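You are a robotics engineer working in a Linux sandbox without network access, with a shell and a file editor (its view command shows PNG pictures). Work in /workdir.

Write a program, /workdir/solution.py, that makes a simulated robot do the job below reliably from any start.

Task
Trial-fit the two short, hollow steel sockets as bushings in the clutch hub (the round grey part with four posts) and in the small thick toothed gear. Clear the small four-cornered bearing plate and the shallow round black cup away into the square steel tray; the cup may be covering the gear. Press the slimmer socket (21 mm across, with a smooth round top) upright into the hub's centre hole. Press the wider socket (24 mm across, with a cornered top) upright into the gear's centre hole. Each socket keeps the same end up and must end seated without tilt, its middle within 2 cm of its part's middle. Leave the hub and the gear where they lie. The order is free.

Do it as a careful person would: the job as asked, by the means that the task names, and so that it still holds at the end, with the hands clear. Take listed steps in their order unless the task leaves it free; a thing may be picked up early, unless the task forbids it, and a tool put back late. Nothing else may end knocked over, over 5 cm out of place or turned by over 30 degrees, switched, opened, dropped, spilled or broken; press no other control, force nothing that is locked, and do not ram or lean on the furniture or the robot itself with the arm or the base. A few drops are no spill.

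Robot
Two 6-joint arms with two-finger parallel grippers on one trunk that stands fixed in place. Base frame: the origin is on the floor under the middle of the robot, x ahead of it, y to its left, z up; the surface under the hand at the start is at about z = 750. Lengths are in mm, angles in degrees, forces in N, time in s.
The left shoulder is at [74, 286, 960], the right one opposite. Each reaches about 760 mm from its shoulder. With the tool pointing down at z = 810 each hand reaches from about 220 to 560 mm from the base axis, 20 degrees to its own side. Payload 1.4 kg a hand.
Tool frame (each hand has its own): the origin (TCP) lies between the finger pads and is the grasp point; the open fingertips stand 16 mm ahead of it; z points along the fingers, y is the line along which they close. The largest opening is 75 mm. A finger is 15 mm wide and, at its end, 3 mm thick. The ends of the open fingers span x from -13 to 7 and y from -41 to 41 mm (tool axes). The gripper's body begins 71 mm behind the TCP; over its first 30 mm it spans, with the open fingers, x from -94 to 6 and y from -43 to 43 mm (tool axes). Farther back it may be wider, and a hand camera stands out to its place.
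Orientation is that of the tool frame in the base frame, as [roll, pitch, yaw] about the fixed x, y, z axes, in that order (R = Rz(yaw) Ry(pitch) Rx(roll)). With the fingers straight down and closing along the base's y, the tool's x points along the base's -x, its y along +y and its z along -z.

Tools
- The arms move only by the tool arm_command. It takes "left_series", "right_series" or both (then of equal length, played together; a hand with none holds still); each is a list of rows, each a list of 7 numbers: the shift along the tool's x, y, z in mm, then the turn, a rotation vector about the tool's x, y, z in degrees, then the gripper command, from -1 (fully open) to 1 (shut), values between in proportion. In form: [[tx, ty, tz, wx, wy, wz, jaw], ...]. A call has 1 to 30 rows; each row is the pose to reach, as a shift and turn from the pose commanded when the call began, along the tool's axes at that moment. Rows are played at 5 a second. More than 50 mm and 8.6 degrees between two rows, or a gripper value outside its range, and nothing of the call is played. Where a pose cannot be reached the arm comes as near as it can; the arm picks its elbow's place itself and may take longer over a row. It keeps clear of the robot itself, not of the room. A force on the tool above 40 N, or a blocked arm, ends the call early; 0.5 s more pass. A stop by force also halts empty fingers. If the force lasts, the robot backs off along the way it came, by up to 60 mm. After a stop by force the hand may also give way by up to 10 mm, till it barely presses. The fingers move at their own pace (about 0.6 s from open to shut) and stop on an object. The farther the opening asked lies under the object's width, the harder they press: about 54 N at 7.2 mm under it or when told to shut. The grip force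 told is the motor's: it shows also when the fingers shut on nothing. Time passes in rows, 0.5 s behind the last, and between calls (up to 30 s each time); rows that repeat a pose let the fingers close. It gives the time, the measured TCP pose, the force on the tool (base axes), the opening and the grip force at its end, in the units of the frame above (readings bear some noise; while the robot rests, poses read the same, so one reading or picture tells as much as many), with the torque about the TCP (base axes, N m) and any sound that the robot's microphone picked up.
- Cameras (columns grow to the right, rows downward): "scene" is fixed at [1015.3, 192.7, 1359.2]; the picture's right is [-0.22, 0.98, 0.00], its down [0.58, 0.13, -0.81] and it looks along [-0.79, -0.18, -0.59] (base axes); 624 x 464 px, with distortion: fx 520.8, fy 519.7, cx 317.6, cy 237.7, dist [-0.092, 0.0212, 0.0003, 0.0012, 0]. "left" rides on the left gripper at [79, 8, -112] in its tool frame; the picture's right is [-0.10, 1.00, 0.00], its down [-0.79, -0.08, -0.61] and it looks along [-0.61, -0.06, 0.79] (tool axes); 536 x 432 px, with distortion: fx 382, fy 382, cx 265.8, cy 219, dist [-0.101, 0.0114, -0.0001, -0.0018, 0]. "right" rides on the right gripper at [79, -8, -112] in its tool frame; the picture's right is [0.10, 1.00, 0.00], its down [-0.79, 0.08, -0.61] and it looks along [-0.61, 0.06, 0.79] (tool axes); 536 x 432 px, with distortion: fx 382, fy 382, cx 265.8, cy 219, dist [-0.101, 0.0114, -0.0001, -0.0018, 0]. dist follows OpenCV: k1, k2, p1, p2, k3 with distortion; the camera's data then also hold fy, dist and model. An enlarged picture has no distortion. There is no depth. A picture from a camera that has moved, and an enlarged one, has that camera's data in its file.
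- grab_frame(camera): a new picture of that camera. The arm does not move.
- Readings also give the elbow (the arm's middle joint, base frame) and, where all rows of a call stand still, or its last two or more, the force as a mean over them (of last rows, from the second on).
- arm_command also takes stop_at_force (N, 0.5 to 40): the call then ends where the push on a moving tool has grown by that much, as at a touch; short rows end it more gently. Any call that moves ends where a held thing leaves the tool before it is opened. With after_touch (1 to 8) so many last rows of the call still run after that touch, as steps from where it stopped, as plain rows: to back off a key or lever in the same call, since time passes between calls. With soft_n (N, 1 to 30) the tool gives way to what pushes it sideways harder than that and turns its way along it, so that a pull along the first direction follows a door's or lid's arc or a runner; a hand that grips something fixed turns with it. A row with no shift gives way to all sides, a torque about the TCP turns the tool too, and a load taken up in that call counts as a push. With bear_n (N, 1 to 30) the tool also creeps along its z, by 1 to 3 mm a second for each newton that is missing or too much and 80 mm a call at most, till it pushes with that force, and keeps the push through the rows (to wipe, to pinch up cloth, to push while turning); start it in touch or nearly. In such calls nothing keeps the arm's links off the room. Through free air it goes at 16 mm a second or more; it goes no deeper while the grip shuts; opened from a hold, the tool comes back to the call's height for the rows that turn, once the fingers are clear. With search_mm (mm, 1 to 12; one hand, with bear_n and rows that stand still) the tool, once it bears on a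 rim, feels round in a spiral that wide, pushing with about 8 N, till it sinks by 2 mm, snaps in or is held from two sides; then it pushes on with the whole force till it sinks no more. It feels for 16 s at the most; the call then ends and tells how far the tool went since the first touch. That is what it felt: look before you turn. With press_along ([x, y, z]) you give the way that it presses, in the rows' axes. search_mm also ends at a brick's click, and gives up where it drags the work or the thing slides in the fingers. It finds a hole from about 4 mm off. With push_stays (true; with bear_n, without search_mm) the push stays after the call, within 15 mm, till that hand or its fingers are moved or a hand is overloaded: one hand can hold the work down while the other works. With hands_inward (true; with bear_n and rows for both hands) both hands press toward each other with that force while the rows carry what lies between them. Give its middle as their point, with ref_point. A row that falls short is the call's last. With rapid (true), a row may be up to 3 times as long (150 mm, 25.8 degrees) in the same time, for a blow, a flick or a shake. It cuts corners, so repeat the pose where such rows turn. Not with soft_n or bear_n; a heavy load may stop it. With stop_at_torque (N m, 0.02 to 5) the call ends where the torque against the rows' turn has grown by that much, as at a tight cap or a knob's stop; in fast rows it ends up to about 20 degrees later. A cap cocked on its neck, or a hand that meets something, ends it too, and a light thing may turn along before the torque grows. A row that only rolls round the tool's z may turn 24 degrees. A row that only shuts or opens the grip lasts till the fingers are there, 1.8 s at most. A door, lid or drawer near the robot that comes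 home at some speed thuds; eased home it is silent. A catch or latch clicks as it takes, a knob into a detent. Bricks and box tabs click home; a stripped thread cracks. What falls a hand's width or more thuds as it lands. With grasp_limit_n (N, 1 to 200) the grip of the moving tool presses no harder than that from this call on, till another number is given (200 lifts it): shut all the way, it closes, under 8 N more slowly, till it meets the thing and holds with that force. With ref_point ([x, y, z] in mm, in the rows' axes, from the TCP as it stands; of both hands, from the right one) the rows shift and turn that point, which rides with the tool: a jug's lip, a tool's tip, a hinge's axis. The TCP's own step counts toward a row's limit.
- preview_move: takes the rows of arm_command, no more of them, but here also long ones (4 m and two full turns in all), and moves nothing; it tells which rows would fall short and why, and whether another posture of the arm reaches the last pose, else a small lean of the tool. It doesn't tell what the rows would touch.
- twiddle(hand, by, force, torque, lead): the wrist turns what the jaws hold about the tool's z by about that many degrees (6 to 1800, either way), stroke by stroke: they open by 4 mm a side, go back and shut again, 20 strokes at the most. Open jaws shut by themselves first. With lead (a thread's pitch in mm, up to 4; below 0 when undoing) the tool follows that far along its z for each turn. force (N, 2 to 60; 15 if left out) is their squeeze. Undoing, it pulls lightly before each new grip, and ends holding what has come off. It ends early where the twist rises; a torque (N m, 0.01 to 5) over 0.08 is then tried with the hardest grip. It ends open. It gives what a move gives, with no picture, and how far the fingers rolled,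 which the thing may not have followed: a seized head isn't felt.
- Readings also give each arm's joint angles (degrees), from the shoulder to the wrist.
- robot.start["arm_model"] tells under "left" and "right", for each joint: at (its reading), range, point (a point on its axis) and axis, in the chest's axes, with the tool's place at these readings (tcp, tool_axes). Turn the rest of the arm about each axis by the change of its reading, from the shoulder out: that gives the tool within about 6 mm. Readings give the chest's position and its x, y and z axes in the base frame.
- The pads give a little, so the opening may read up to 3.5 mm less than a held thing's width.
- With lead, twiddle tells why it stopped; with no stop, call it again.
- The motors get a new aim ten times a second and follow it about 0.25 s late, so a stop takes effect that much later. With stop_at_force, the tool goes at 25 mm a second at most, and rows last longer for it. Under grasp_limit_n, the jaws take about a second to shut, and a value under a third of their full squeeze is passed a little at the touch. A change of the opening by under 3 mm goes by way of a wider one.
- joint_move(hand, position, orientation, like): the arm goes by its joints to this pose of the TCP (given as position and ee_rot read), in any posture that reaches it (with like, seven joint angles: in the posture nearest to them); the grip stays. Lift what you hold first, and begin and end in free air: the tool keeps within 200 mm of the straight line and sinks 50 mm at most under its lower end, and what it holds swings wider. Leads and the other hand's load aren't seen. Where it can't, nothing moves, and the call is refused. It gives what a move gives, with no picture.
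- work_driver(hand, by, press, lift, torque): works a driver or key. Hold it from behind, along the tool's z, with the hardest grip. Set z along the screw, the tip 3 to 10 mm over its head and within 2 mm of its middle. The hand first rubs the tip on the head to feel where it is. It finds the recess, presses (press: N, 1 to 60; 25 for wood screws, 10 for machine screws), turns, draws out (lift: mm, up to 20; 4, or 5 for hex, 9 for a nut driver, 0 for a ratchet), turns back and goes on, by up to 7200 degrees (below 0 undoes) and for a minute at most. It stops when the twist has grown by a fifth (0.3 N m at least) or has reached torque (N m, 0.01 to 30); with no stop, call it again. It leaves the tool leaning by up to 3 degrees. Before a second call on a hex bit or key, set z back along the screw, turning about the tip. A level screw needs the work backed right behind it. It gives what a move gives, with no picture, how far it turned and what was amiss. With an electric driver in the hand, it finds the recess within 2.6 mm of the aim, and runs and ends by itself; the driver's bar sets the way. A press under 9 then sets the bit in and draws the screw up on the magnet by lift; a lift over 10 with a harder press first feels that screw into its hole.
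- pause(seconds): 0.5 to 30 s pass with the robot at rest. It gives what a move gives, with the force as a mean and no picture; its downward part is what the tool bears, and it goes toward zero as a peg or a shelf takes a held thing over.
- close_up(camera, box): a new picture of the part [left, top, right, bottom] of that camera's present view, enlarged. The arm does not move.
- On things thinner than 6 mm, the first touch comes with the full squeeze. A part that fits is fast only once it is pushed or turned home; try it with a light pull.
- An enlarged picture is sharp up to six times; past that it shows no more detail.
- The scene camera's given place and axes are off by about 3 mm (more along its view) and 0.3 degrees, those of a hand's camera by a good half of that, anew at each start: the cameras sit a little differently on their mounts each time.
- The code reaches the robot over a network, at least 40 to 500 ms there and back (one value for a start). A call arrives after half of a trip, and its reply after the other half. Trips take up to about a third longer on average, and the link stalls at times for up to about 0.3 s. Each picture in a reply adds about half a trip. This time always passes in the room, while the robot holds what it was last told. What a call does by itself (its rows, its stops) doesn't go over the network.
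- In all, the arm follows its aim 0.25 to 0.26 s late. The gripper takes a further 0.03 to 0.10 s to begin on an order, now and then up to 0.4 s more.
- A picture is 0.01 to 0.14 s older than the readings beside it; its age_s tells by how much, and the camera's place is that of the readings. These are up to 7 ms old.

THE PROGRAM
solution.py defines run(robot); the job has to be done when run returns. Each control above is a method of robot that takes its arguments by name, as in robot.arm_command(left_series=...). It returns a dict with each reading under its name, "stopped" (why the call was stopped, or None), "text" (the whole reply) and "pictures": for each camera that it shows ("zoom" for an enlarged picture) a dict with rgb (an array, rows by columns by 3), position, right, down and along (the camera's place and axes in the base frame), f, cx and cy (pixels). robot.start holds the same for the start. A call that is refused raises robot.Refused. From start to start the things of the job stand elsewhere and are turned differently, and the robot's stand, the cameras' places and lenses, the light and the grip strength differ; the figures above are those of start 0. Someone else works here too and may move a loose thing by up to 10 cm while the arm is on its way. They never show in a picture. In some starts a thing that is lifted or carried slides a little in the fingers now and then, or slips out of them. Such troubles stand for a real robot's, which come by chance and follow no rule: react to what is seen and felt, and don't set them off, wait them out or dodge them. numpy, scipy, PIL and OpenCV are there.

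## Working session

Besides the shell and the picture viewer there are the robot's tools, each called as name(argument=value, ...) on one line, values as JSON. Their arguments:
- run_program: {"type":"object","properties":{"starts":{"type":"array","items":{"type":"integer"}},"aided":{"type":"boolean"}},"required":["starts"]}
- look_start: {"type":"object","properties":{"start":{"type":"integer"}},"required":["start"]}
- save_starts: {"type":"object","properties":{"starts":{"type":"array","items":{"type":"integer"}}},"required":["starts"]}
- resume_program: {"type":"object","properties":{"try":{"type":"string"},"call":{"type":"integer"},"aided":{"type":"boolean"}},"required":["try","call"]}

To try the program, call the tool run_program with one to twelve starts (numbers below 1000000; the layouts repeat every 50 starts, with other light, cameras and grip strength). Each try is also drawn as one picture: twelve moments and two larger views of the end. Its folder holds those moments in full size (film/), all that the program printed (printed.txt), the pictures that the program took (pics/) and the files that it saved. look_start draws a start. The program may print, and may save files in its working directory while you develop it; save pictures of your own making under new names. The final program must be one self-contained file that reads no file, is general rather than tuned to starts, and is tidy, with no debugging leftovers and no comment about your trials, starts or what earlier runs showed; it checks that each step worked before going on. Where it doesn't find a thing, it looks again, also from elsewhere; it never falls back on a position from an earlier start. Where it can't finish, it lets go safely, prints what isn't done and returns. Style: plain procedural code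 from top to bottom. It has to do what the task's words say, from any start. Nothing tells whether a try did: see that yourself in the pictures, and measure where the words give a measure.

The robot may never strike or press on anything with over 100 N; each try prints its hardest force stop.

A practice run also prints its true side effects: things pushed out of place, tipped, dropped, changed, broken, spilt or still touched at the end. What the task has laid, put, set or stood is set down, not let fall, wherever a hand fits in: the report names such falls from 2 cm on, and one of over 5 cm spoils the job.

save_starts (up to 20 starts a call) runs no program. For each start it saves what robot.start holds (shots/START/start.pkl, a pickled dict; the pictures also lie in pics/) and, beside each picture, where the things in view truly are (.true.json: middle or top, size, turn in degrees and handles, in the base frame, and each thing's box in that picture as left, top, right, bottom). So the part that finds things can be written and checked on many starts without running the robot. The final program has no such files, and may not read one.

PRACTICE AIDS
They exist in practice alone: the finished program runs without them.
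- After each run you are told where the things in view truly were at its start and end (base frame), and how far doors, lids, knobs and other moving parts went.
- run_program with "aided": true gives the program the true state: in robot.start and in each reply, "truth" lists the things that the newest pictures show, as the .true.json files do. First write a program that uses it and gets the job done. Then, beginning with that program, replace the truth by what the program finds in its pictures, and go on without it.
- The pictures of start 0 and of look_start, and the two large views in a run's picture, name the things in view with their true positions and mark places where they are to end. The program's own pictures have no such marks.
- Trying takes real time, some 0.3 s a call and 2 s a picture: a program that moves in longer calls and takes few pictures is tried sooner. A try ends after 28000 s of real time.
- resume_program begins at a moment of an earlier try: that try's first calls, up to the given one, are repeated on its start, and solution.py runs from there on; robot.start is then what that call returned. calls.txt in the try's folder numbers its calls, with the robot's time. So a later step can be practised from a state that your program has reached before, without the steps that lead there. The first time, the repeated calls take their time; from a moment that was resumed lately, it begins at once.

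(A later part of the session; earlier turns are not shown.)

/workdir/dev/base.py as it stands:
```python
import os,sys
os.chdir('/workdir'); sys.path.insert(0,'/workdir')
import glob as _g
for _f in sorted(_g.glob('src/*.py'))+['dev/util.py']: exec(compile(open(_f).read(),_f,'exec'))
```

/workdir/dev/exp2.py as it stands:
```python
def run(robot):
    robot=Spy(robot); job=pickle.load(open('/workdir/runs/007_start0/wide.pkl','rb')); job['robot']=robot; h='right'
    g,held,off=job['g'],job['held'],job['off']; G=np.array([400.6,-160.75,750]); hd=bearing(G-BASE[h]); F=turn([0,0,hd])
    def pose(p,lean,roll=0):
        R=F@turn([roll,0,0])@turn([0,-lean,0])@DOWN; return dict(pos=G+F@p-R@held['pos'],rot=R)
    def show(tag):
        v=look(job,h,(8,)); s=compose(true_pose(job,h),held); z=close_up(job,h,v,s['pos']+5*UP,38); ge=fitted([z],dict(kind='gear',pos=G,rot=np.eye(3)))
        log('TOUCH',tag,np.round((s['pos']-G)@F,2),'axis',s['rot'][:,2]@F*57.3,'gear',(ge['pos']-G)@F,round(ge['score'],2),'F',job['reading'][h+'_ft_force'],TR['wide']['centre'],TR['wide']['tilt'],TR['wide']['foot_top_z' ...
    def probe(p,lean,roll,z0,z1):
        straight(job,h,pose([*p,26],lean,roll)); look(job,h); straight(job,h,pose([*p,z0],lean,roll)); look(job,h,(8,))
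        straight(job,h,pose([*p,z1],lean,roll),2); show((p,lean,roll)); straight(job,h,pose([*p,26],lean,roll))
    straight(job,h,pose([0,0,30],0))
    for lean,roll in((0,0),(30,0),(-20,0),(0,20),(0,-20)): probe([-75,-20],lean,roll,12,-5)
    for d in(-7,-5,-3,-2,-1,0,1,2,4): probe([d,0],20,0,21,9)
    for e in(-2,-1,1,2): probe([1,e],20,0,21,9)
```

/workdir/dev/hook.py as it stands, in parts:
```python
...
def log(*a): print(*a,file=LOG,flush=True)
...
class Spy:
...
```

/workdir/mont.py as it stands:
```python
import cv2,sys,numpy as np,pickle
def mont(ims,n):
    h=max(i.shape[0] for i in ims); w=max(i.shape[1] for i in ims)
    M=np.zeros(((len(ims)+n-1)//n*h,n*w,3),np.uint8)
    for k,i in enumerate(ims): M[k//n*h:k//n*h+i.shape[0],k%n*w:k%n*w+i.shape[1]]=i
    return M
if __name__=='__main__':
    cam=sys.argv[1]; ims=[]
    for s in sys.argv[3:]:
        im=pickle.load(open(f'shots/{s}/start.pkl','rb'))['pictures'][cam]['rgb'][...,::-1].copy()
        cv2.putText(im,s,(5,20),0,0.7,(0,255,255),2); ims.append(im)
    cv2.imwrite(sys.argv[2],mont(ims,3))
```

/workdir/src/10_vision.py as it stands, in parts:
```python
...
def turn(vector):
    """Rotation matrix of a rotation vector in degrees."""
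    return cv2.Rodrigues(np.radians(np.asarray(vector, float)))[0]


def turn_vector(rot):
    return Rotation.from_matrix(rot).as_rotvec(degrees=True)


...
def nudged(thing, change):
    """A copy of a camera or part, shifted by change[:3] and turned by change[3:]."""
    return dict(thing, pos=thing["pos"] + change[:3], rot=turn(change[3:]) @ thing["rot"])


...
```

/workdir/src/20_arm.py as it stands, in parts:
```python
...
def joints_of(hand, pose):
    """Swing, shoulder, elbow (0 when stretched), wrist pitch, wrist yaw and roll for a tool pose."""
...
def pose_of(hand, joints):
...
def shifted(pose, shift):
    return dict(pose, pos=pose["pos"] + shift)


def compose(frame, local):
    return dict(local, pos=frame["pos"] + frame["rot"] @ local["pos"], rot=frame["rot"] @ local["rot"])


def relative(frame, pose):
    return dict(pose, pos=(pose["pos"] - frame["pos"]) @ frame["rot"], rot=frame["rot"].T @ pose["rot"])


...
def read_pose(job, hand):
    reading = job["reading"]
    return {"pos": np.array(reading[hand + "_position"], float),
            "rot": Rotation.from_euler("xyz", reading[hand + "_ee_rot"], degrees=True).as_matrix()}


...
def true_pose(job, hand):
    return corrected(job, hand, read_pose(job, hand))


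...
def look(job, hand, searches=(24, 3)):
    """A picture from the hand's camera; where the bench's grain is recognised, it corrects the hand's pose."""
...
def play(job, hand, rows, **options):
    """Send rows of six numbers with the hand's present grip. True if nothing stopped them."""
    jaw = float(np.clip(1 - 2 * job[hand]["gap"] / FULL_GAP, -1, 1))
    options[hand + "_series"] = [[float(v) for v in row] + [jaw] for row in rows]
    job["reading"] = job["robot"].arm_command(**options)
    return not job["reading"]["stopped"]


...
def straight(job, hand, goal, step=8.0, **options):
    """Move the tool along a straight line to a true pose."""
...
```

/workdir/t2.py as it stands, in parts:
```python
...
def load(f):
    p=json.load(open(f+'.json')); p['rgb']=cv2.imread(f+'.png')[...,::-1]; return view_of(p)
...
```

resume_program(try="007_start0", call=100, aided=true)

```text
start 0: the program ran to its end; ended at 219 s after 145 calls; force stops 0; side effects: socket is still touched; picture: runs/009_start0/film.png
truly, at the start (base frame, mm): clutch lifter plate middle [600.0, -31.0, 756.0], turned -90.0 degrees; steel soaking tray middle [378.0, 172.0, 770.0], turned 34.0 degrees; socket middle [286.0, -55.0, 764.0], turned -41.0 degrees; clutch hub middle [429.0, -39.0, 766.0], turned 176.0 degrees; oil spinner cup middle [410.0, -160.0, 772.0], turned -90.0 degrees; socket middle [291.0, -195.0, 764.0], turned 52.0 degrees; primary drive gear middle [410.0, -160.0, 757.0], turned -90.0 degrees; wire brush middle [315.0, -520.0, 770.0], turned 88.0 degrees; used clutch spring middle [638.0, -157.0, 762.0], turned -123.0 degrees; used clutch spring middle [648.0, -141.0, 762.0], turned -123.0 degrees; used clutch spring middle [658.0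, -125.0, 762.0], turned -123.0 degrees; blue plastic scraper middle [424.0, -494.0, 761.0], turned 85.0 degrees; low round stool middle [616.0, 303.0, 833.0], turned -90.0 degrees
truly, at the end (base frame, mm): clutch lifter plate middle [600.0, -31.0, 756.0], turned -90.0 degrees; steel soaking tray middle [378.0, 172.0, 770.0], turned 34.0 degrees; socket middle [286.0, -55.0, 764.0], turned -41.0 degrees; clutch hub middle [429.0, -39.0, 766.0], turned 176.0 degrees; oil spinner cup middle [363.0, 142.0, 761.0], turned -55.0 degrees; socket middle [405.0, -158.0, 789.0], turned 50.0 degrees; primary drive gear middle [407.0, -160.0, 757.0], turned -88.0 degrees; used clutch spring middle [638.0, -157.0, 762.0], turned -123.0 degrees; used clutch spring middle [648.0, -141.0, 762.0], turned -123.0 degrees; used clutch spring middle [658.0, -125.0, 762.0], turned -123.0 degrees; used clutch spring middle [690.0, -127.0, 770.0], turned -90.0 degrees; black side panel middle [703.0, -199.0, 762.0], turned -90.0 degrees; clutch flange bolt middle [717.0, -216.0, 757.0], turned 75.0 degrees; socket extension bar middle [694.0, 2.0, 763.0], turned -90.0 degrees; wire brush middle [315.0, -520.0, 770.0], turned 88.0 degrees; clutch flange bolt middle [733.0, -205.0, 757.0], turned 64.0 degrees
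```

```bash
cd /workdir && grep TOUCH runs/009_start0/log.txt; cat runs/009_start0/printed.txt | tail
```

```text
TOUCH ([-75, -20], 0, 0) [-75.  -20.5   0.3] axis [-0.4 -0.2 57.3] gear [0. 0. 0.] 0.0 F [-1.0, 0.7, 5.3] [349.0, -206.0, 764.0] 0 [750.0, 778.0]
TOUCH ([-75, -20], 30, 0) [-66.8 -21.1   4.5] axis [-30.4   0.3  48.6] gear [ 0.7 -0.3  0. ] 0.56 F [-2.4, -1.5, 11.8] [350.0, -206.0, 766.0] 32 [746.0, 786.0]
TOUCH ([-75, -20], -20, 0) [-75.  -19.4   3. ] axis [19.4 -0.1 53.9] gear [0. 0. 0.] 0.0 F [-2.8, 0.1, 5.1] [353.0, -204.0, 766.0] 20 [747.0, 784.0]
TOUCH ([-75, -20], 0, 20) [-74.5 -21.    2.8] axis [ -0.3 -19.7  53.8] gear [0.3 1.5 0. ] 0.0 F [-1.7, -0.3, 7.2] [351.0, -211.0, 766.0] 20 [748.0, 784.0]
TOUCH ([-75, -20], 0, -20) [-75.8 -19.8   3.5] axis [-0.1 19.8 53.8] gear [0. 0. 0.] 0.0 F [-1.1, 0.6, 6.0] [346.0, -202.0, 766.0] 20 [748.0, 784.0]
TOUCH ([-7, 0], 20, 0) [-7.4 -0.2 17.8] axis [-19.8  -0.1  53.8] gear [-0.1 -0.2  0. ] 0.64 F [-2.6, -2.3, 7.4] [398.0, -164.0, 780.0] 20 [762.0, 799.0]
TOUCH ([-5, 0], 20, 0) [-6.   0.7 17.7] axis [-19.5   0.1  53.9] gear [-0.2 -0.2  0. ] 0.64 F [0.2, 0.5, 9.0] [399.0, -162.0, 780.0] 20 [762.0, 799.0]
TOUCH ([-3, 0], 20, 0) [-3.8  0.4 17.8] axis [-19.6  -0.2  53.8] gear [-0.1 -0.3  0. ] 0.65 F [-2.8, -1.7, 8.7] [401.0, -162.0, 780.0] 20 [762.0, 799.0]
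TOUCH ([-2, 0], 20, 0) [-3.3  0.  17.7] axis [-19.7  -0.   53.8] gear [-0.  -0.2  0. ] 0.64 F [-4.3, -1.2, 9.8] [402.0, -162.0, 780.0] 20 [762.0, 799.0]
TOUCH ([-1, 0], 20, 0) [ 2.  -0.7 13.5] axis [-20.4   0.   53.5] gear [-0.2 -0.1  0. ] 0.68 F [-1.0, -0.7, 5.2] [407.0, -161.0, 776.0] 21 [757.0, 795.0]
TOUCH ([0, 0], 20, 0) [ 0.9 -0.6 12.8] axis [-19.9  -0.1  53.7] gear [-0.6  0.5  0. ] 0.66 F [-0.5, 0.0, 3.5] [406.0, -161.0, 776.0] 20 [757.0, 794.0]
TOUCH ([1, 0], 20, 0) [ 0.2 -0.2 13.5] axis [-19.6  -0.1  53.8] gear [-1.6  0.4  0. ] 0.68 F [-1.0, -1.1, 6.1] [405.0, -161.0, 776.0] 20 [758.0, 795.0]
TOUCH ([2, 0], 20, 0) [ 1.1  0.4 13.6] axis [-19.5   0.   53.9] gear [-1.7  0.6  0. ] 0.69 F [-1.4, -0.1, 6.4] [406.0, -160.0, 776.0] 20 [758.0, 795.0]
TOUCH ([4, 0], 20, 0) [ 2.3  0.5 14.1] axis [-19.4  -0.   53.9] gear [-0.2  0.5  0. ] 0.41 F [-3.5, -1.0, 5.9] [407.0, -159.0, 777.0] 20 [758.0, 795.0]
TOUCH ([1, -2], 20, 0) [ 1.6 -1.2 14.2] axis [-19.9  -0.3  53.7] gear [ 0.2 -0.1  0. ] 0.4 F [-0.6, 0.4, 6.0] [407.0, -161.0, 777.0] 20 [758.0, 795.0]
TOUCH ([1, -1], 20, 0) [-0.6 -0.  13.4] axis [-19.4   0.1  53.9] gear [0.4 0.1 0. ] 0.4 F [-2.2, -0.4, 5.9] [405.0, -161.0, 776.0] 20 [758.0, 795.0]
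TOUCH ([1, 1], 20, 0) [ 0.9  1.2 13.6] axis [-19.8  -0.1  53.8] gear [0.3 0.2 0. ] 0.43 F [-1.1, 0.5, 7.2] [405.0, -159.0, 776.0] 20 [758.0, 795.0]
TOUCH ([1, 2], 20, 0) [ 1.   3.  16.5] axis [-20.1  -0.1  53.7] gear [ 0.5 -0.2  0. ] 0.39 F [-3.1, -1.8, 6.9] [405.0, -158.0, 779.0] 21 [761.0, 798.0]
```

```bash
cd /workdir && python3 - <<'EOF'
s=open('dev/exp2.py').read()
s=s[:s.index("    straight(job,h,pose([0,0,30],0))")]+'''    straight(job,h,pose([1,0,26],20)); look(job,h); straight(job,h,pose([1,0,21],20)); look(job,h); straight(job,h,pose([1,0,10],20),2); show('in')
    for lean in (16,12,9,6,4,2,0,0,0,0,0,0,0,0,0,0):
        s=compose(true_pose(job,h),held); z=s['pos'][2]-750
        straight(job,h,pose([0,0,z-2],lean),2); show(lean)
    for k in range(8):
        s=compose(true_pose(job,h),held); z=s['pos'][2]-750
        straight(job,h,pose([0,0,z+3],0),2); show('up')
'''
open('dev/exp2.py','w').write(s)
EOF
cat src/10_vision.py src/20_arm.py dev/hook.py dev/exp2.py > solution.py
```

```text
(no output)
```

resume_program(try="007_start0", call=100, aided=true)

```text
start 0: the program ran to its end; ended at 134 s after 79 calls; force stops 0; side effects: socket is still touched; picture: runs/010_start0/film.png
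truly, at the start (base frame, mm): clutch lifter plate middle [600.0, -31.0, 756.0], turned -90.0 degrees; steel soaking tray middle [378.0, 172.0, 770.0], turned 34.0 degrees; socket middle [286.0, -55.0, 764.0], turned -41.0 degrees; clutch hub middle [429.0, -39.0, 766.0], turned 176.0 degrees; oil spinner cup middle [410.0, -160.0, 772.0], turned -90.0 degrees; socket middle [291.0, -195.0, 764.0], turned 52.0 degrees; primary drive gear middle [410.0, -160.0, 757.0], turned -90.0 degrees; wire brush middle [315.0, -520.0, 770.0], turned 88.0 degrees; used clutch spring middle [638.0, -157.0, 762.0], turned -123.0 degrees; used clutch spring middle [648.0, -141.0, 762.0], turned -123.0 degrees; used clutch spring middle [658.0, -125.0, 762.0], turned -123.0 degrees; blue plastic scraper middle [424.0, -494.0, 761.0], turned 85.0 degrees; low round stool middle [616.0, 303.0, 833.0], turned -90.0 degrees
truly, at the end (base frame, mm): clutch lifter plate middle [600.0, -31.0, 756.0], turned -90.0 degrees; steel soaking tray middle [378.0, 172.0, 770.0], turned 34.0 degrees; socket middle [286.0, -55.0, 764.0], turned -41.0 degrees; clutch hub middle [429.0, -39.0, 766.0], turned 176.0 degrees; oil spinner cup middle [363.0, 142.0, 761.0], turned -55.0 degrees; socket middle [410.0, -158.0, 800.0], turned 50.0 degrees; primary drive gear middle [410.0, -160.0, 757.0], turned -90.0 degrees; used clutch spring middle [638.0, -157.0, 762.0], turned -123.0 degrees; used clutch spring middle [648.0, -141.0, 762.0], turned -123.0 degrees; used clutch spring middle [658.0, -125.0, 762.0], turned -123.0 degrees; used clutch spring middle [690.0, -127.0, 770.0], turned -90.0 degrees; black side panel middle [703.0, -199.0, 762.0], turned -90.0 degrees; clutch flange bolt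 middle [717.0, -216.0, 757.0], turned 75.0 degrees; socket extension bar middle [694.0, 2.0, 763.0], turned -90.0 degrees; clutch flange bolt middle [736.0, -179.0, 758.0], turned 56.0 degrees; clutch flange bolt middle [733.0, -205.0, 757.0], turned 64.0 degrees
```

```bash
cd /workdir && grep TOUCH runs/010_start0/log.txt; cat runs/010_start0/printed.txt | tail
```

```text
TOUCH in [ 2.3  0.1 16.4] axis [-20.3  -0.2  53.6] gear [-0.3  0.1  0. ] 0.66 F [-1.1, -1.4, 5.6] [408.0, -160.0, 777.0] 21 [758.0, 795.0]
TOUCH 16 [ 2.9 -0.1 13.9] axis [-16.1   0.1  55. ] gear [-0.2 -0.3  0. ] 0.67 F [-5.0, -2.2, 3.1] [409.0, -159.0, 777.0] 16 [759.0, 795.0]
TOUCH 12 [ 2.8  0.  14.1] axis [-12.3   0.2  56. ] gear [-0.1 -0.1  0. ] 0.67 F [-6.2, -1.4, 4.1] [409.0, -159.0, 777.0] 13 [760.0, 794.0]
TOUCH 9 [ 2.8  0.1 14.2] axis [-9.4  0.2 56.5] gear [-0.2 -0.1  0. ] 0.68 F [-0.4, 0.4, 4.6] [410.0, -159.0, 778.0] 10 [761.0, 794.0]
TOUCH 6 [ 2.8  0.1 14.5] axis [-6.1  0.1 57. ] gear [-0.2 -0.2  0. ] 0.7 F [-4.8, -1.3, 4.3] [411.0, -158.0, 778.0] 6 [762.0, 794.0]
TOUCH 4 [ 2.7  0.2 14.5] axis [-4.6 -0.2 57.1] gear [-0.3  0.   0. ] 0.69 F [-4.1, -1.9, 4.4] [411.0, -158.0, 778.0] 5 [763.0, 793.0]
TOUCH 2 [ 2.6  0.2 14.7] axis [-2.1 -0.2 57.3] gear [-0.2  0.   0. ] 0.7 F [-4.4, -1.6, 5.6] [411.0, -158.0, 778.0] 2 [764.0, 793.0]
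TOUCH 0 [ 2.6  0.1 14.8] axis [-0.2  0.  57.3] gear [-0.1  0.3  0. ] 0.69 F [-4.8, -2.6, 4.0] [412.0, -158.0, 779.0] 0 [764.0, 793.0]
TOUCH 0 [ 2.6  0.3 14.8] axis [-0.4  0.2 57.3] gear [-0.2  0.1  0. ] 0.69 F [4.3, 0.8, 3.4] [412.0, -158.0, 779.0] 0 [764.0, 793.0]
TOUCH 0 [ 2.6  0.1 14.8] axis [-0.8 -0.2 57.3] gear [-0.2 -0.   0. ] 0.69 F [2.8, 1.8, 4.6] [412.0, -158.0, 779.0] 1 [764.0, 793.0]
TOUCH 0 [ 2.5  0.2 14.7] axis [-0.6 -0.  57.3] gear [-0.2  0.1  0. ] 0.7 F [-4.2, -1.9, 2.6] [412.0, -158.0, 779.0] 1 [764.0, 793.0]
TOUCH 0 [ 2.4  0.2 14.8] axis [-0.6  0.  57.3] gear [-0.3  0.1  0. ] 0.69 F [-3.2, -1.5, 3.5] [412.0, -158.0, 779.0] 1 [764.0, 793.0]
TOUCH 0 [ 2.4  0.1 14.8] axis [-0.5 -0.1 57.3] gear [-0.   0.3  0. ] 0.69 F [-5.3, -1.0, 4.8] [412.0, -158.0, 779.0] 1 [764.0, 793.0]
TOUCH 0 [ 2.3  0.1 14.8] axis [-0.5  0.  57.3] gear [-0.3  0.   0. ] 0.68 F [-0.2, -0.3, 6.3] [411.0, -158.0, 779.0] 1 [764.0, 793.0]
TOUCH 0 [ 2.2 -0.1 14.8] axis [-0.4 -0.1 57.3] gear [-0.2 -0.1  0. ] 0.69 F [-1.5, -0.3, 7.2] [411.0, -158.0, 779.0] 1 [764.0, 793.0]
TOUCH 0 [ 2.2  0.2 14.6] axis [-0.7  0.3 57.3] gear [-0.3  0.2  0. ] 0.68 F [5.4, 1.8, 9.2] [411.0, -158.0, 778.0] 1 [764.0, 793.0]
TOUCH 0 [ 2.1  0.1 14.7] axis [-0.6  0.1 57.3] gear [0.1 0.1 0. ] 0.7 F [-3.5, -1.1, 8.2] [411.0, -158.0, 779.0] 1 [764.0, 793.0]
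TOUCH up [ 2.  -0.1 14.8] axis [-0.1  0.  57.3] gear [-0.2  0.   0. ] 0.69 F [-4.5, -1.0, 0.7] [411.0, -159.0, 779.0] 0 [764.0, 793.0]
TOUCH up [-3.8  0.1 15.1] axis [ 0.8 -0.2 57.3] gear [-0.3  0.1  0. ] 0.69 F [3.3, 1.8, -0.9] [406.0, -161.0, 779.0] 1 [765.0, 793.0]
TOUCH up [ 2.2 -0.3 19.7] axis [-0.7 -0.1 57.3] gear [-0.4  0.2  0. ] 0.69 F [1.5, 0.6, -2.3] [412.0, -159.0, 784.0] 1 [769.0, 798.0]
TOUCH up [ 1.7 -0.5 24.2] axis [-0.3 -0.3 57.3] gear [-0.3 -0.   0. ] 0.68 F [0.7, 1.1, -1.8] [411.0, -159.0, 788.0] 1 [774.0, 802.0]
TOUCH up [ 2.  -0.1 26.5] axis [-0.6  0.1 57.3] gear [-0.3  0.2  0. ] 0.7 F [2.7, 0.2, -2.1] [411.0, -159.0, 790.0] 1 [776.0, 804.0]
TOUCH up [-3.   1.2 29.4] axis [ 0.5 -0.1 57.3] gear [-0.3  0.1  0. ] 0.68 F [-0.3, -0.5, -1.7] [407.0, -159.0, 793.0] 0 [779.0, 807.0]
TOUCH up [-0.5  0.8 32.5] axis [ 0.1  0.  57.3] gear [-0.2  0.1  0. ] 0.67 F [-0.5, -0.3, -1.9] [409.0, -159.0, 796.0] 0 [782.0, 810.0]
TOUCH up [ 1.1  0.9 36.3] axis [-0.3  0.  57.3] gear [-0.3  0.2  0. ] 0.75 F [1.1, 0.1, -2.2] [410.0, -158.0, 800.0] 0 [786.0, 814.0]
```

```bash
cd /workdir && cat >> dev/util.py <<'EOF'
def loadcalls(run):
    f=open(glob.glob(f'/workdir/runs/{run}*')[0]+'/calls.pkl','rb'); C=[]
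    while 1:
        try: C.append(pickle.load(f))
        except EOFError: return C
EOF
cat > t7.py <<'EOF'
exec(open('/workdir/dev/base.py').read())
h='right'
def jac(h,q):
    p=pose_of(h,q); J=[]
    for d in np.eye(6)*0.01:
        n=pose_of(h,q+d); J.append(np.r_[(n['pos']-p['pos'])/1000,np.radians(turn_vector(n['rot']@p['rot'].T))]/np.radians(0.01))
    return np.array(J)
for run in sys.argv[1:]:
    C=loadcalls(run)
    R=[read_pose({'reading':c[2]},h) for c in C]; Q=np.array([joints_of(h,r) for r in R])
    T=np.array([jac(h,q)@np.r_[c[2][h+'_ft_force'],c[2][h+'_wrist_torque']] for q,c in zip(Q,C)])
    def leads(x):
        a=nudged(R[0],x); L=[joints_of(h,a)-Q[0]]
        for c,q in zip(C[1:],Q[1:]):
            r=np.array(c[1][h+'_series'][-1]); a=compose(a,dict(pos=r[:3],rot=turn(r[3:6]))); L.append(joints_of(h,a)-q)
        return np.array(L)
    def res(x): return (leads(x[:6])*x[6:]-T).ravel()
    s=least_squares(res,np.r_[np.zeros(6),np.ones(6)]); print(s.x[:6],'K Nm/deg',s.x[6:],'res',res(s.x).reshape(-1,6).std(0))
    L=leads(s.x[:6])
    for k in range(1,min(len(C),32)): print(C[k][0],len(C[k][1][h+'_series']),'dq',Q[k]-Q[k-1],'lead',L[k],'T',T[k])
EOF
python3 t7.py 009 010
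```

```text
[ 6.71  8.99  9.28  2.45 -1.64 -0.94] K Nm/deg [-0.32 -0.92 -1.71 -0.09 -0.   -0.  ] res [0.24 0.61 0.74 0.65 0.11 0.05]
2 11 dq [ -3.36 -14.    25.08 -11.27  -0.39   3.06] lead [-0.21 -0.62  0.26 -1.4   1.83 -0.03] T [ 0.24 -0.51 -1.53 -1.01  0.18 -0.04]
4 3 dq [-0.13  2.05  0.5  -2.21  0.34  0.33] lead [ 0.02  0.62  0.35 -1.8   2.48 -0.2 ] T [-0.06 -0.34 -0.11  0.16 -0.07 -0.04]
6 10 dq [ 0.19  1.53  1.03 -2.77 -0.08  0.01] lead [ 0.45  1.65  0.03 -2.21  2.18 -1.29] T [ 0.31 -1.38 -0.43  0.49  0.19 -0.03]
9 5 dq [ 0.13 -3.22 -1.61  4.82  0.03 -0.42] lead [ 0.28 -0.58 -0.79 -0.46  1.94 -0.91] T [ 0.    0.5  -0.07 -0.42  0.02 -0.02]
10 9 dq [ -1.58 -24.8   36.83 -41.74   2.55   1.08] lead [ 0.12  0.41  0.52 -2.78  2.02 -1.47] T [ 0.35 -0.18 -1.32 -0.8   0.18 -0.08]
12 4 dq [-0.5   5.31  1.46 -6.51  0.5  -0.34] lead [ 0.56  1.27  0.48 -3.1   1.65 -2.36] T [ 0.02 -0.74 -0.86 -0.3  -0.05  0.04]
14 10 dq [ 0.52  2.47  0.83 -5.58 -0.49 -0.07] lead [ 0.71  2.97  0.43 -2.7   1.53 -2.02] T [-0.21 -2.8  -1.34 -0.28 -0.14  0.05]
17 4 dq [-0.08 -5.81 -1.57  8.85  0.55  0.34] lead [ 0.47  0.33 -0.4  -1.64  1.5  -1.78] T [-0.32  0.93  1.31  0.55 -0.16  0.05]
18 14 dq [  2.33  44.63 -66.03  71.53  -4.08  -1.97] lead [ 0.38  0.67 -1.   -0.31  2.01 -0.23] T [-0.25  1.18  2.74  1.82 -0.05  0.01]
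20 2 dq [-0.03  0.27 -0.09  0.12 -0.26  0.74] lead [ 0.19  0.81 -0.51 -0.4   1.9   0.32] T [ 0.14  0.15  0.46  0.34  0.1  -0.03]
22 10 dq [-0.18  1.18  0.42 -1.41  0.01 -0.3 ] lead [ 0.22  1.72 -0.01 -2.25  1.82 -0.15] T [ 0.31 -1.18  0.31  1.11  0.16 -0.03]
25 4 dq [-0.07 -1.84 -1.75  3.87 -0.16  0.05] lead [-0.1  -1.31 -0.27 -0.66  1.79  0.36] T [-0.07  0.6  -0.   -0.52  0.09  0.03]
26 9 dq [-10.96 -17.24  23.96 -21.83  19.73  13.68] lead [ 0.02 -0.66  0.72 -1.67  2.87 -0.08] T [-0.13 -0.08 -1.72 -1.43 -0.11  0.02]
28 4 dq [-0.28  2.38  2.02 -4.44  0.95 -1.73] lead [ 0.3   0.89  0.17 -1.36  3.07 -0.73] T [ 0.05 -0.91 -0.22  0.48  0.07 -0.13]
30 10 dq [ 0.26  1.12  0.37 -1.63  0.15  0.06] lead [ 0.63  2.12  0.56 -2.83  2.53 -0.56] T [ 0.05 -1.88 -0.33  0.82  0.22 -0.09]
33 4 dq [ 0.26 -2.93 -1.15  4.    0.02  0.05] lead [ 0.32 -0.47 -0.31 -0.8   2.3  -0.08] T [-0.01  0.62 -0.11 -0.53 -0.04  0.04]
34 12 dq [ 20.82  -3.22   4.18  -4.85 -37.36 -24.6 ] lead [ 0.32  0.61 -1.1  -0.07  1.29 -1.07] T [-0.45  0.65  1.42  0.82 -0.07  0.1 ]
36 4 dq [ 0.39  3.05  0.68 -2.16 -2.59  1.83] lead [ 0.28  0.32 -0.15 -1.1   1.56 -0.19] T [-0.38 -0.1   0.66  0.68 -0.15  0.09]
38 9 dq [-0.23  0.59  0.63 -1.67  0.34  0.35] lead [ 0.14  1.61 -0.   -2.57  2.43 -0.25] T [ 0.2  -1.65 -0.56  0.48 -0.01 -0.04]
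41 4 dq [-0.16 -2.99 -1.31  4.18  0.3  -0.03] lead [-0.18 -0.88 -0.93 -0.49  2.29 -0.35] T [-0.25  0.88  1.38  0.56 -0.   -0.05]
42 9 dq [ -7.44  -8.02   8.22 -22.41  19.52   9.02] lead [-0.16 -0.74  0.31 -1.93  2.3  -0.89] T [ 0.23  0.42 -0.36 -0.48  0.09 -0.07]
44 3 dq [-0.27  1.25  1.08 -2.76  0.9  -1.48] lead [-0.01  0.6   0.08 -1.67  2.15 -1.48] T [ 0.3  -0.72 -0.44  0.01  0.08  0.01]
46 8 dq [ 0.3   0.49  0.34 -0.74 -0.18  0.09] lead [ 0.32  2.08  0.41 -3.22  1.54 -1.74] T [-0.4  -1.89 -0.23  0.69 -0.18  0.07]
49 3 dq [ 0.1  -1.12 -0.68  2.1  -0.04 -0.09] lead [ 0.25 -0.55 -0.68 -1.19  1.39 -1.53] T [-0.08  0.73  0.29 -0.11 -0.05  0.05]
50 2 dq [ 0.2   0.28 -0.81  0.21 -0.36  0.09] lead [ 0.12  0.63 -0.72 -1.15  1.59 -1.  ] T [-0.33  0.78  2.6   1.65 -0.06 -0.04]
52 2 dq [-0.18  1.17  0.44 -0.9   0.08  0.09] lead [-0.07  0.44  0.2  -1.89  2.31 -1.08] T [-0.15 -0.24 -0.46 -0.2  -0.08  0.03]
54 7 dq [-0.16  0.26  0.12 -0.66  0.12 -0.33] lead [-0.02  1.61  0.85 -3.87  2.26 -1.56] T [ 0.17 -3.08 -2.06 -0.24  0.    0.03]
57 3 dq [-0.09 -1.1  -0.56  1.46  0.03  0.09] lead [-0.22 -0.76 -0.45 -1.08  2.34 -0.84] T [ 0.03  0.87  0.64  0.1  -0.02 -0.01]
58 2 dq [-0.06  0.42 -0.86  0.66  0.29  0.35] lead [-0.15  0.29 -0.22 -1.45  2.12 -1.07] T [-0.29  0.61  2.43  1.62 -0.11  0.05]
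60 2 dq [ 0.17  0.28  0.86 -1.54 -0.01 -0.45] lead [ 0.29  0.57  0.15 -1.63  1.48 -1.49] T [-0.16 -0.93 -0.83 -0.2  -0.02  0.05]
62 8 dq [ 0.1   0.6   0.26 -0.66 -0.15  0.19] lead [ 0.49  1.92  0.64 -3.49  1.19 -1.08] T [-0.23 -2.39 -0.56  0.63 -0.06 -0.01]
[ 1.04 -1.2   2.51 -0.05 -0.39 -0.46] K Nm/deg [-0.54 -0.77 -0.89  0.37  0.01 -0.11] res [0.18 0.86 1.15 0.92 0.08 0.04]
3 3 dq [ 0.14  1.46  0.9  -2.35  0.03 -0.23] lead [-0.1   0.77  0.04 -0.03 -0.56 -0.22] T [ 0.4  -0.5  -0.02  0.22  0.16 -0.02]
5 7 dq [ 0.09  0.62  0.75 -1.97 -0.05 -0.29] lead [ 0.14  1.83  0.11 -0.36 -0.78  0.02] T [-0.31 -1.65 -0.59  0.26 -0.12  0.05]
8 3 dq [ 0.28  3.65 -6.31  7.14 -0.57  0.27] lead [ 0.04  1.62 -0.03  0.55 -0.55  0.32] T [-0.06 -0.3   1.35  1.16 -0.06  0.03]
11 3 dq [-0.03  3.11 -5.76  6.56  0.09 -0.03] lead [-0.1   1.82 -0.08  0.34 -0.16  0.13] T [ 0.37 -0.56  1.42  1.4   0.1  -0.03]
14 2 dq [-0.14  2.42 -4.44  4.93  0.05  0.05] lead [-0.22  2.1  -0.17  0.4  -0.08  0.27] T [ 0.16 -1.71 -0.92  0.04  0.   -0.05]
17 2 dq [-0.04  3.11 -5.38  5.67  0.02 -0.05] lead [-0.32  1.93  0.48 -0.22  0.02  0.46] T [ 0.16 -0.84  0.89  1.22 -0.02 -0.07]
20 3 dq [-0.2   1.52 -2.64  2.75  0.42  0.1 ] lead [-0.15  2.16 -0.22  0.51 -0.36  0.37] T [-0.12 -0.93  0.74  1.18 -0.14 -0.01]
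23 3 dq [ 0.24  2.4  -4.07  4.07 -0.13  0.16] lead [-0.01  2.07  0.32  0.   -0.8   0.24] T [-0.02 -1.32  0.6   1.33  0.04 -0.08]
26 3 dq [ 0.23  2.03 -3.39  3.33 -0.4  -0.14] lead [-0.01  1.92  0.35 -0.04 -0.67 -0.13] T [-0.18 -0.63  1.12  1.45 -0.09  0.1 ]
29 3 dq [-0.21 -0.16  0.21 -0.25  0.1   0.11] lead [ 0.06  0.85  1.   -0.32 -0.78  0.01] T [-0.28 -1.98 -2.1  -0.86 -0.18  0.07]
32 3 dq [-0.16 -0.47  0.83 -0.75  0.21  0.26] lead [-0.22  1.27  0.77  0.16 -0.2   0.31] T [ 0.2  -2.27 -1.99 -0.59  0.05 -0.09]
35 3 dq [ 0.16  0.26 -0.42  0.56 -0.11 -0.26] lead [-0.    1.49  0.02  0.56 -0.73 -0.39] T [-0.03 -0.27  1.06  1.15 -0.01  0.07]
38 3 dq [ 0.07 -0.06  0.12 -0.05 -0.01  0.13] lead [-0.03  1.76  0.35  0.77 -0.79  0.17] T [-0.13 -0.74  0.57  0.98 -0.04 -0.04]
41 3 dq [-0.17  0.16 -0.25  0.29  0.08  0.17] lead [ 0.02  1.83  0.8   0.53 -0.89  0.18] T [ 0.34 -0.97  0.91  1.43  0.11 -0.09]
44 3 dq [ 0.19 -0.11  0.15 -0.26 -0.26 -0.49] lead [-0.05  2.11  0.97  0.34 -0.75 -0.1 ] T [-0.07 -2.43 -1.17  0.23  0.04  0.02]
47 3 dq [ 0.01  0.05 -0.04 -0.    0.08  0.29] lead [ 0.05  2.22  1.32 -0.04 -0.85  0.18] T [ 0.07 -2.52 -0.86  0.61  0.05 -0.05]
50 3 dq [ 0.1  -0.15  0.22 -0.18 -0.19 -0.1 ] lead [ 0.04  2.52  1.44  0.03 -0.74 -0.44] T [-0.06 -4.39 -3.67 -0.96 -0.02  0.08]
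53 3 dq [-0.26 -0.01  0.05  0.18  0.26  0.36] lead [-0.17  2.9   1.1   0.75 -0.17  0.15] T [ 0.03 -2.57 -0.33  1.13  0.01 -0.08]
56 3 dq [-0.06  0.46 -0.84  0.78 -0.01 -0.14] lead [-0.31  1.4  -0.13  1.01 -0.03 -0.43] T [ 0.3   0.45  1.41  1.08  0.11 -0.  ]
59 3 dq [-0.21 -0.22  0.51  0.53  0.38 -0.3 ] lead [-0.13 -0.87  0.14  0.72 -0.36 -0.36] T [ 0.21 -0.26 -1.11 -0.91  0.08  0.02]
62 4 dq [ 0.17 -0.81 -0.11 -0.69 -0.13  0.34] lead [ 0.11 -0.5  -0.73  0.48 -0.76  0.13] T [-0.04  0.57 -0.16 -0.52  0.04 -0.04]
65 3 dq [ 0.06 -0.24 -0.55  1.09 -0.01 -0.07] lead [ 0.18 -0.35 -0.61  0.73 -0.87 -0.42] T [ 0.31  0.51 -0.03 -0.34  0.1  -0.01]
68 3 dq [ 0.13 -0.39  0.08  0.09 -0.26 -0.43] lead [ 0.24 -0.39 -0.74  1.26 -0.91 -0.29] T [-0.28  0.35 -0.53 -0.75 -0.1   0.06]
71 3 dq [ 0.14 -0.06 -0.33  1.61  0.22  0.26] lead [ 0.12 -0.5  -0.74  0.65 -0.5   0.48] T [-0.15  0.65  0.42 -0.02 -0.05 -0.  ]
74 4 dq [-0.21 -0.17 -0.55  0.31 -0.11  0.41] lead [-0.16 -0.59 -0.62  0.51 -0.61  0.22] T [-0.05  0.72  0.47 -0.02  0.01 -0.  ]
77 3 dq [-0.06 -0.47 -0.15  0.11 -0.05 -0.23] lead [-0.33 -0.47 -0.71  0.92 -0.5  -0.36] T [-0.08  0.67  0.07 -0.35 -0.    0.05]
```

```bash
cd /workdir && cat > t7.py <<'EOF'
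exec(open('/workdir/dev/base.py').read())
h='right'
C=loadcalls(sys.argv[1])
R=[read_pose({'reading':c[2]},h) for c in C]; Q=np.array([joints_of(h,r) for r in R]); D=np.diff(Q,axis=0,prepend=Q[:1])
free=np.array([c[2][h+'_ft_force'][2]<3.3 for c in C]); W=(abs(D)>0.6)*free[:,None]
for hyp in (0,1):
    def leads(x):
        a=nudged(R[0],x); L=[joints_of(h,a)-Q[0]]
        for c,q,rp in zip(C[1:],Q[1:],R):
            r=np.array(c[1][h+'_series'][-1]); ax=(rp if hyp else a)['rot']; a=nudged(a,np.r_[ax@r[:3],ax@r[3:6]]); L.append(joints_of(h,a)-q)
        return np.array(L)
    def res(x): return ((leads(x[:6])-np.sign(D)*x[6:12]-x[12:])*W).ravel()
    s=least_squares(lambda x:np.r_[res(x),x[12:]*.2],np.zeros(18)); print(hyp,s.x[:6],'slack',s.x[6:12],'bias',s.x[12:],'res',np.sqrt((res(s.x).reshape(-1,6)**2).sum(0)/W.sum(0)))
    L=leads(s.x[:6])
    if hyp==int(sys.argv[2]):
      for k in range(1,min(len(C),45)): print(C[k][0],len(C[k][1][h+'_series']),'dq',D[k],'lead',L[k]-s.x[12:],'' if free[k] else 'contact')
EOF
python3 t7.py 009 0
```

```text
0 [ 3.52  2.71  7.02  0.22 -0.48 -0.1 ] slack [0.23 0.56 0.34 0.33 0.45 0.35] bias [ 0.    0.38 -0.74  0.65  0.41  0.23] res [0.1  0.3  0.24 0.26 0.12 0.12]
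2 11 dq [ -3.36 -14.    25.08 -11.27  -0.39   3.06] lead [-0.3  -0.44  0.31 -0.12 -0.4   0.57] 
4 3 dq [-0.13  2.05  0.5  -2.21  0.34  0.33] lead [-0.18  0.67  0.58 -0.57  0.21  0.46] 
6 10 dq [ 0.19  1.53  1.03 -2.77 -0.08  0.01] lead [ 0.17  1.62  0.44 -1.04 -0.07 -0.54] contact
9 5 dq [ 0.13 -3.22 -1.61  4.82  0.03 -0.42] lead [ 0.21 -0.38 -0.73  0.81 -0.28 -0.33] 
10 9 dq [ -1.58 -24.8   36.83 -41.74   2.55   1.08] lead [-0.35 -0.28  0.36 -0.32  0.57  0.29] 
12 4 dq [-0.5   5.31  1.46 -6.51  0.5  -0.34] lead [-0.09  0.28  0.58 -0.59  0.25 -0.45] 
14 10 dq [ 0.52  2.47  0.83 -5.58 -0.49 -0.07] lead [-0.06  1.82  0.74 -0.24  0.21 -0.02] contact
17 4 dq [-0.08 -5.81 -1.57  8.85  0.55  0.34] lead [-0.02 -0.41 -0.49  0.8   0.09  0.  ] 
18 14 dq [  2.33  44.63 -66.03  71.53  -4.08  -1.97] lead [ 0.26  0.92 -0.46  0.43 -0.37 -0.3 ] 
20 2 dq [-0.03  0.27 -0.09  0.12 -0.26  0.74] lead [ 0.04  1.04  0.06  0.33 -0.51  0.24] 
22 10 dq [-0.18  1.18  0.42 -1.41  0.01 -0.3 ] lead [-0.01  1.86  0.73 -1.6  -0.62 -0.15] contact
25 4 dq [-0.07 -1.84 -1.75  3.87 -0.16  0.05] lead [-0.14 -0.95  0.03  0.19 -0.58  0.23] 
26 9 dq [-10.96 -17.24  23.96 -21.83  19.73  13.68] lead [-0.05 -0.54  0.4  -0.1   0.28  0.3 ] 
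28 4 dq [-0.28  2.38  2.02 -4.44  0.95 -1.73] lead [ 0.06  0.83  0.09  0.21  0.44 -0.21] contact
30 10 dq [ 0.26  1.12  0.37 -1.63  0.15  0.06] lead [ 0.29  1.98  0.63 -1.29 -0.11  0.06] contact
33 4 dq [ 0.26 -2.93 -1.15  4.    0.02  0.05] lead [ 0.22 -0.38 -0.57  0.78 -0.27  0.35] 
34 12 dq [ 20.82  -3.22   4.18  -4.85 -37.36 -24.6 ] lead [ 0.21  0.79 -0.46  0.67 -0.61 -0.46] 
36 4 dq [ 0.39  3.05  0.68 -2.16 -2.59  1.83] lead [ 0.07  0.37  0.71 -0.5  -0.35  0.49] 
38 9 dq [-0.23  0.59  0.63 -1.67  0.34  0.35] lead [-0.13  1.59  0.96 -2.02  0.5   0.51] contact
41 4 dq [-0.16 -2.99 -1.31  4.18  0.3  -0.03] lead [-0.28 -0.69 -0.35  0.27  0.38  0.27] 
42 9 dq [ -7.44  -8.02   8.22 -22.41  19.52   9.02] lead [-0.22 -0.61  0.4  -0.52  0.56  0.23] 
44 3 dq [-0.27  1.25  1.08 -2.76  0.9  -1.48] lead [-0.15  0.63  0.31 -0.28  0.4  -0.3 ] 
46 8 dq [ 0.3   0.49  0.34 -0.74 -0.18  0.09] lead [ 0.11  2.04  0.77 -1.89 -0.18 -0.52] contact
49 3 dq [ 0.1  -1.12 -0.68  2.1  -0.04 -0.09] lead [ 0.18 -0.43 -0.54  0.19 -0.33 -0.4 ] 
50 2 dq [ 0.2   0.28 -0.81  0.21 -0.36  0.09] lead [ 0.03  0.73 -0.52  0.19 -0.14  0.12] 
52 2 dq [-0.18  1.17  0.44 -0.9   0.08  0.09] lead [-0.22  0.47  0.46 -0.53  0.57  0.08] 
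54 7 dq [-0.16  0.26  0.12 -0.66  0.12 -0.33] lead [-0.22  1.58  1.19 -2.53  0.53 -0.34] contact
57 3 dq [-0.09 -1.1  -0.56  1.46  0.03  0.09] lead [-0.29 -0.63 -0.33  0.32  0.6   0.29] 
58 2 dq [-0.06  0.42 -0.86  0.66  0.29  0.35] lead [-0.25  0.39 -0.05 -0.08  0.36  0.06] 
60 2 dq [ 0.17  0.28  0.86 -1.54 -0.01 -0.45] lead [ 0.15  0.62  0.41 -0.28 -0.26 -0.33] 
62 8 dq [ 0.1   0.6   0.26 -0.66 -0.15  0.19] lead [ 0.29  1.89  1.02 -2.2  -0.53  0.13] contact
65 3 dq [ 0.17 -0.8  -0.97  1.95 -0.5   0.03] lead [ 0.16 -0.81 -0.1   0.06 -0.26  0.17] 
66 2 dq [-0.27 -0.15 -0.24 -0.1   0.27  0.16] lead [-0.07 -0.66 -0.14 -0.4   0.51  0.02] 
68 2 dq [-0.14  0.3   0.62 -1.    0.32  0.03] lead [-0.24  0.9   0.47 -0.48  0.45 -0.02] 
70 9 dq [ 0.03  0.73  0.44 -0.78 -0.11 -0.31] lead [-0.08  2.26  0.78 -2.12 -0.02 -0.38] contact
73 3 dq [ 0.18 -0.64 -1.03  1.87 -0.02  0.31] lead [ 0.01 -0.84 -0.27  0.31 -0.06 -0.04] 
74 2 dq [-0.2  -0.2  -0.37  0.57 -0.01 -0.38] lead [-0.18 -0.69 -0.19 -0.12 -0.1  -0.36] 
76 2 dq [ 0.1   0.42  0.45 -1.57 -0.18  0.28] lead [-0.02  0.79  0.59 -0.31  0.05  0.19] 
78 9 dq [ 0.17  1.33  0.86 -2.49  0.05  0.12] lead [ 0.09  1.4   0.64 -0.28  0.15  0.03] contact
81 3 dq [ 0.11 -1.45 -1.35  3.69 -0.22 -0.57] lead [ 0.11 -0.83 -0.04  0.1   0.38 -0.2 ] 
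82 2 dq [-0.05 -0.16 -0.1  -0.14  0.09  0.24] lead [-0.05 -0.7  -0.04 -0.26  0.66  0.25] 
84 2 dq [-0.19  0.45  0.58 -1.21  0.36  0.18] lead [-0.14  0.77  0.41 -0.17  0.59  0.36] 
86 8 dq [-0.22  1.37  0.55 -1.73 -0.05  0.21] lead [-0.1   1.34  0.63 -0.78 -0.04  0.16] contact
89 3 dq [ 0.19 -1.72 -0.85  2.87 -0.03 -0.37] lead [ 0.08 -0.64 -0.49  0.47 -0.12 -0.33] 
1 [ 5.82  1.36  8.17 -0.13 -0.65 -0.08] slack [0.18 0.68 0.19 0.31 0.45 0.36] bias [-0.29 -0.23 -0.4   1.07  0.16  0.27] res [0.04 0.58 0.55 0.27 0.1  0.16]
```

```bash
cd /workdir && cat > dev/exp3.py <<'EOF'
def run(robot):
    robot=Spy(robot); job=pickle.load(open('/workdir/runs/007_start0/wide.pkl','rb')); job['robot']=robot; h='right'
    np.set_printoptions(precision=2)
    straight(job,h,shifted(true_pose(job,h),[-50,-20,30])); look(job,h)
    q0=joints_of(h,read_pose(job,h)); t0=joints_of(h,true_pose(job,h)); a=q0+job[h]['lead']; a0=a.copy()
    sg=np.array([1,1,-1,1,1,1.])
    def step(d,n=1,see=True):
        nonlocal a
        rows=[]
        for k in range(1,n+1):
            s=relative(pose_of(h,a),pose_of(h,a+d*k/n)); rows.append(np.r_[s['pos'],turn_vector(s['rot'])])
        play(job,h,rows); a=a+d
        if see: look(job,h,(8,))
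        log('STEP %.2f'%(a-a0)[0],(joints_of(h,read_pose(job,h))-q0)*sg,(joints_of(h,true_pose(job,h))-t0)*sg if see else '')
    for d,n in((0.2,10),(0,2),(-0.2,14),(0,2),(0.2,10)):
        for k in range(n): step(d*sg)
    for d in(-2,0,2,0,-2,0): step(d*sg,1,False)
    for d in(2,0,-2,0): step(d*sg,8 if d else 1,False)
EOF
cat src/10_vision.py src/20_arm.py dev/hook.py dev/exp3.py > solution.py
```

```text
(no output)
```

resume_program(try="007_start0", call=100, aided=true)

```text
start 0: the program ran to its end; ended at 147 s after 88 calls; force stops 0; side effects: socket is still touched; picture: runs/011_start0/film.png
truly, at the start (base frame, mm): clutch lifter plate middle [600.0, -31.0, 756.0], turned -90.0 degrees; steel soaking tray middle [378.0, 172.0, 770.0], turned 34.0 degrees; socket middle [286.0, -55.0, 764.0], turned -41.0 degrees; clutch hub middle [429.0, -39.0, 766.0], turned 176.0 degrees; oil spinner cup middle [410.0, -160.0, 772.0], turned -90.0 degrees; socket middle [291.0, -195.0, 764.0], turned 52.0 degrees; primary drive gear middle [410.0, -160.0, 757.0], turned -90.0 degrees; wire brush middle [315.0, -520.0, 770.0], turned 88.0 degrees; used clutch spring middle [638.0, -157.0, 762.0], turned -123.0 degrees; used clutch spring middle [648.0, -141.0, 762.0], turned -123.0 degrees; used clutch spring middle [658.0, -125.0, 762.0], turned -123.0 degrees; blue plastic scraper middle [424.0, -494.0, 761.0], turned 85.0 degrees; low round stool middle [616.0, 303.0, 833.0], turned -90.0 degrees
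truly, at the end (base frame, mm): clutch lifter plate middle [600.0, -31.0, 756.0], turned -90.0 degrees; steel soaking tray middle [378.0, 172.0, 770.0], turned 34.0 degrees; socket middle [286.0, -55.0, 764.0], turned -41.0 degrees; clutch hub middle [429.0, -39.0, 766.0], turned 176.0 degrees; oil spinner cup middle [363.0, 142.0, 761.0], turned -55.0 degrees; socket middle [363.0, -185.0, 815.0], turned 49.0 degrees; primary drive gear middle [410.0, -160.0, 757.0], turned -90.0 degrees; used clutch spring middle [638.0, -157.0, 762.0], turned -123.0 degrees; used clutch spring middle [648.0, -141.0, 762.0], turned -123.0 degrees; used clutch spring middle [658.0, -125.0, 762.0], turned -123.0 degrees; wire brush middle [315.0, -520.0, 770.0], turned 88.0 degrees; used clutch spring middle [690.0, -127.0, 770.0], turned -90.0 degrees; blue plastic scraper middle [424.0, -494.0, 761.0], turned 85.0 degrees; black side panel middle [703.0, -199.0, 762.0], turned -90.0 degrees; clutch flange bolt middle [717.0, -216.0, 757.0], turned 75.0 degrees; socket extension bar middle [694.0, 2.0, 763.0], turned -90.0 degrees
```

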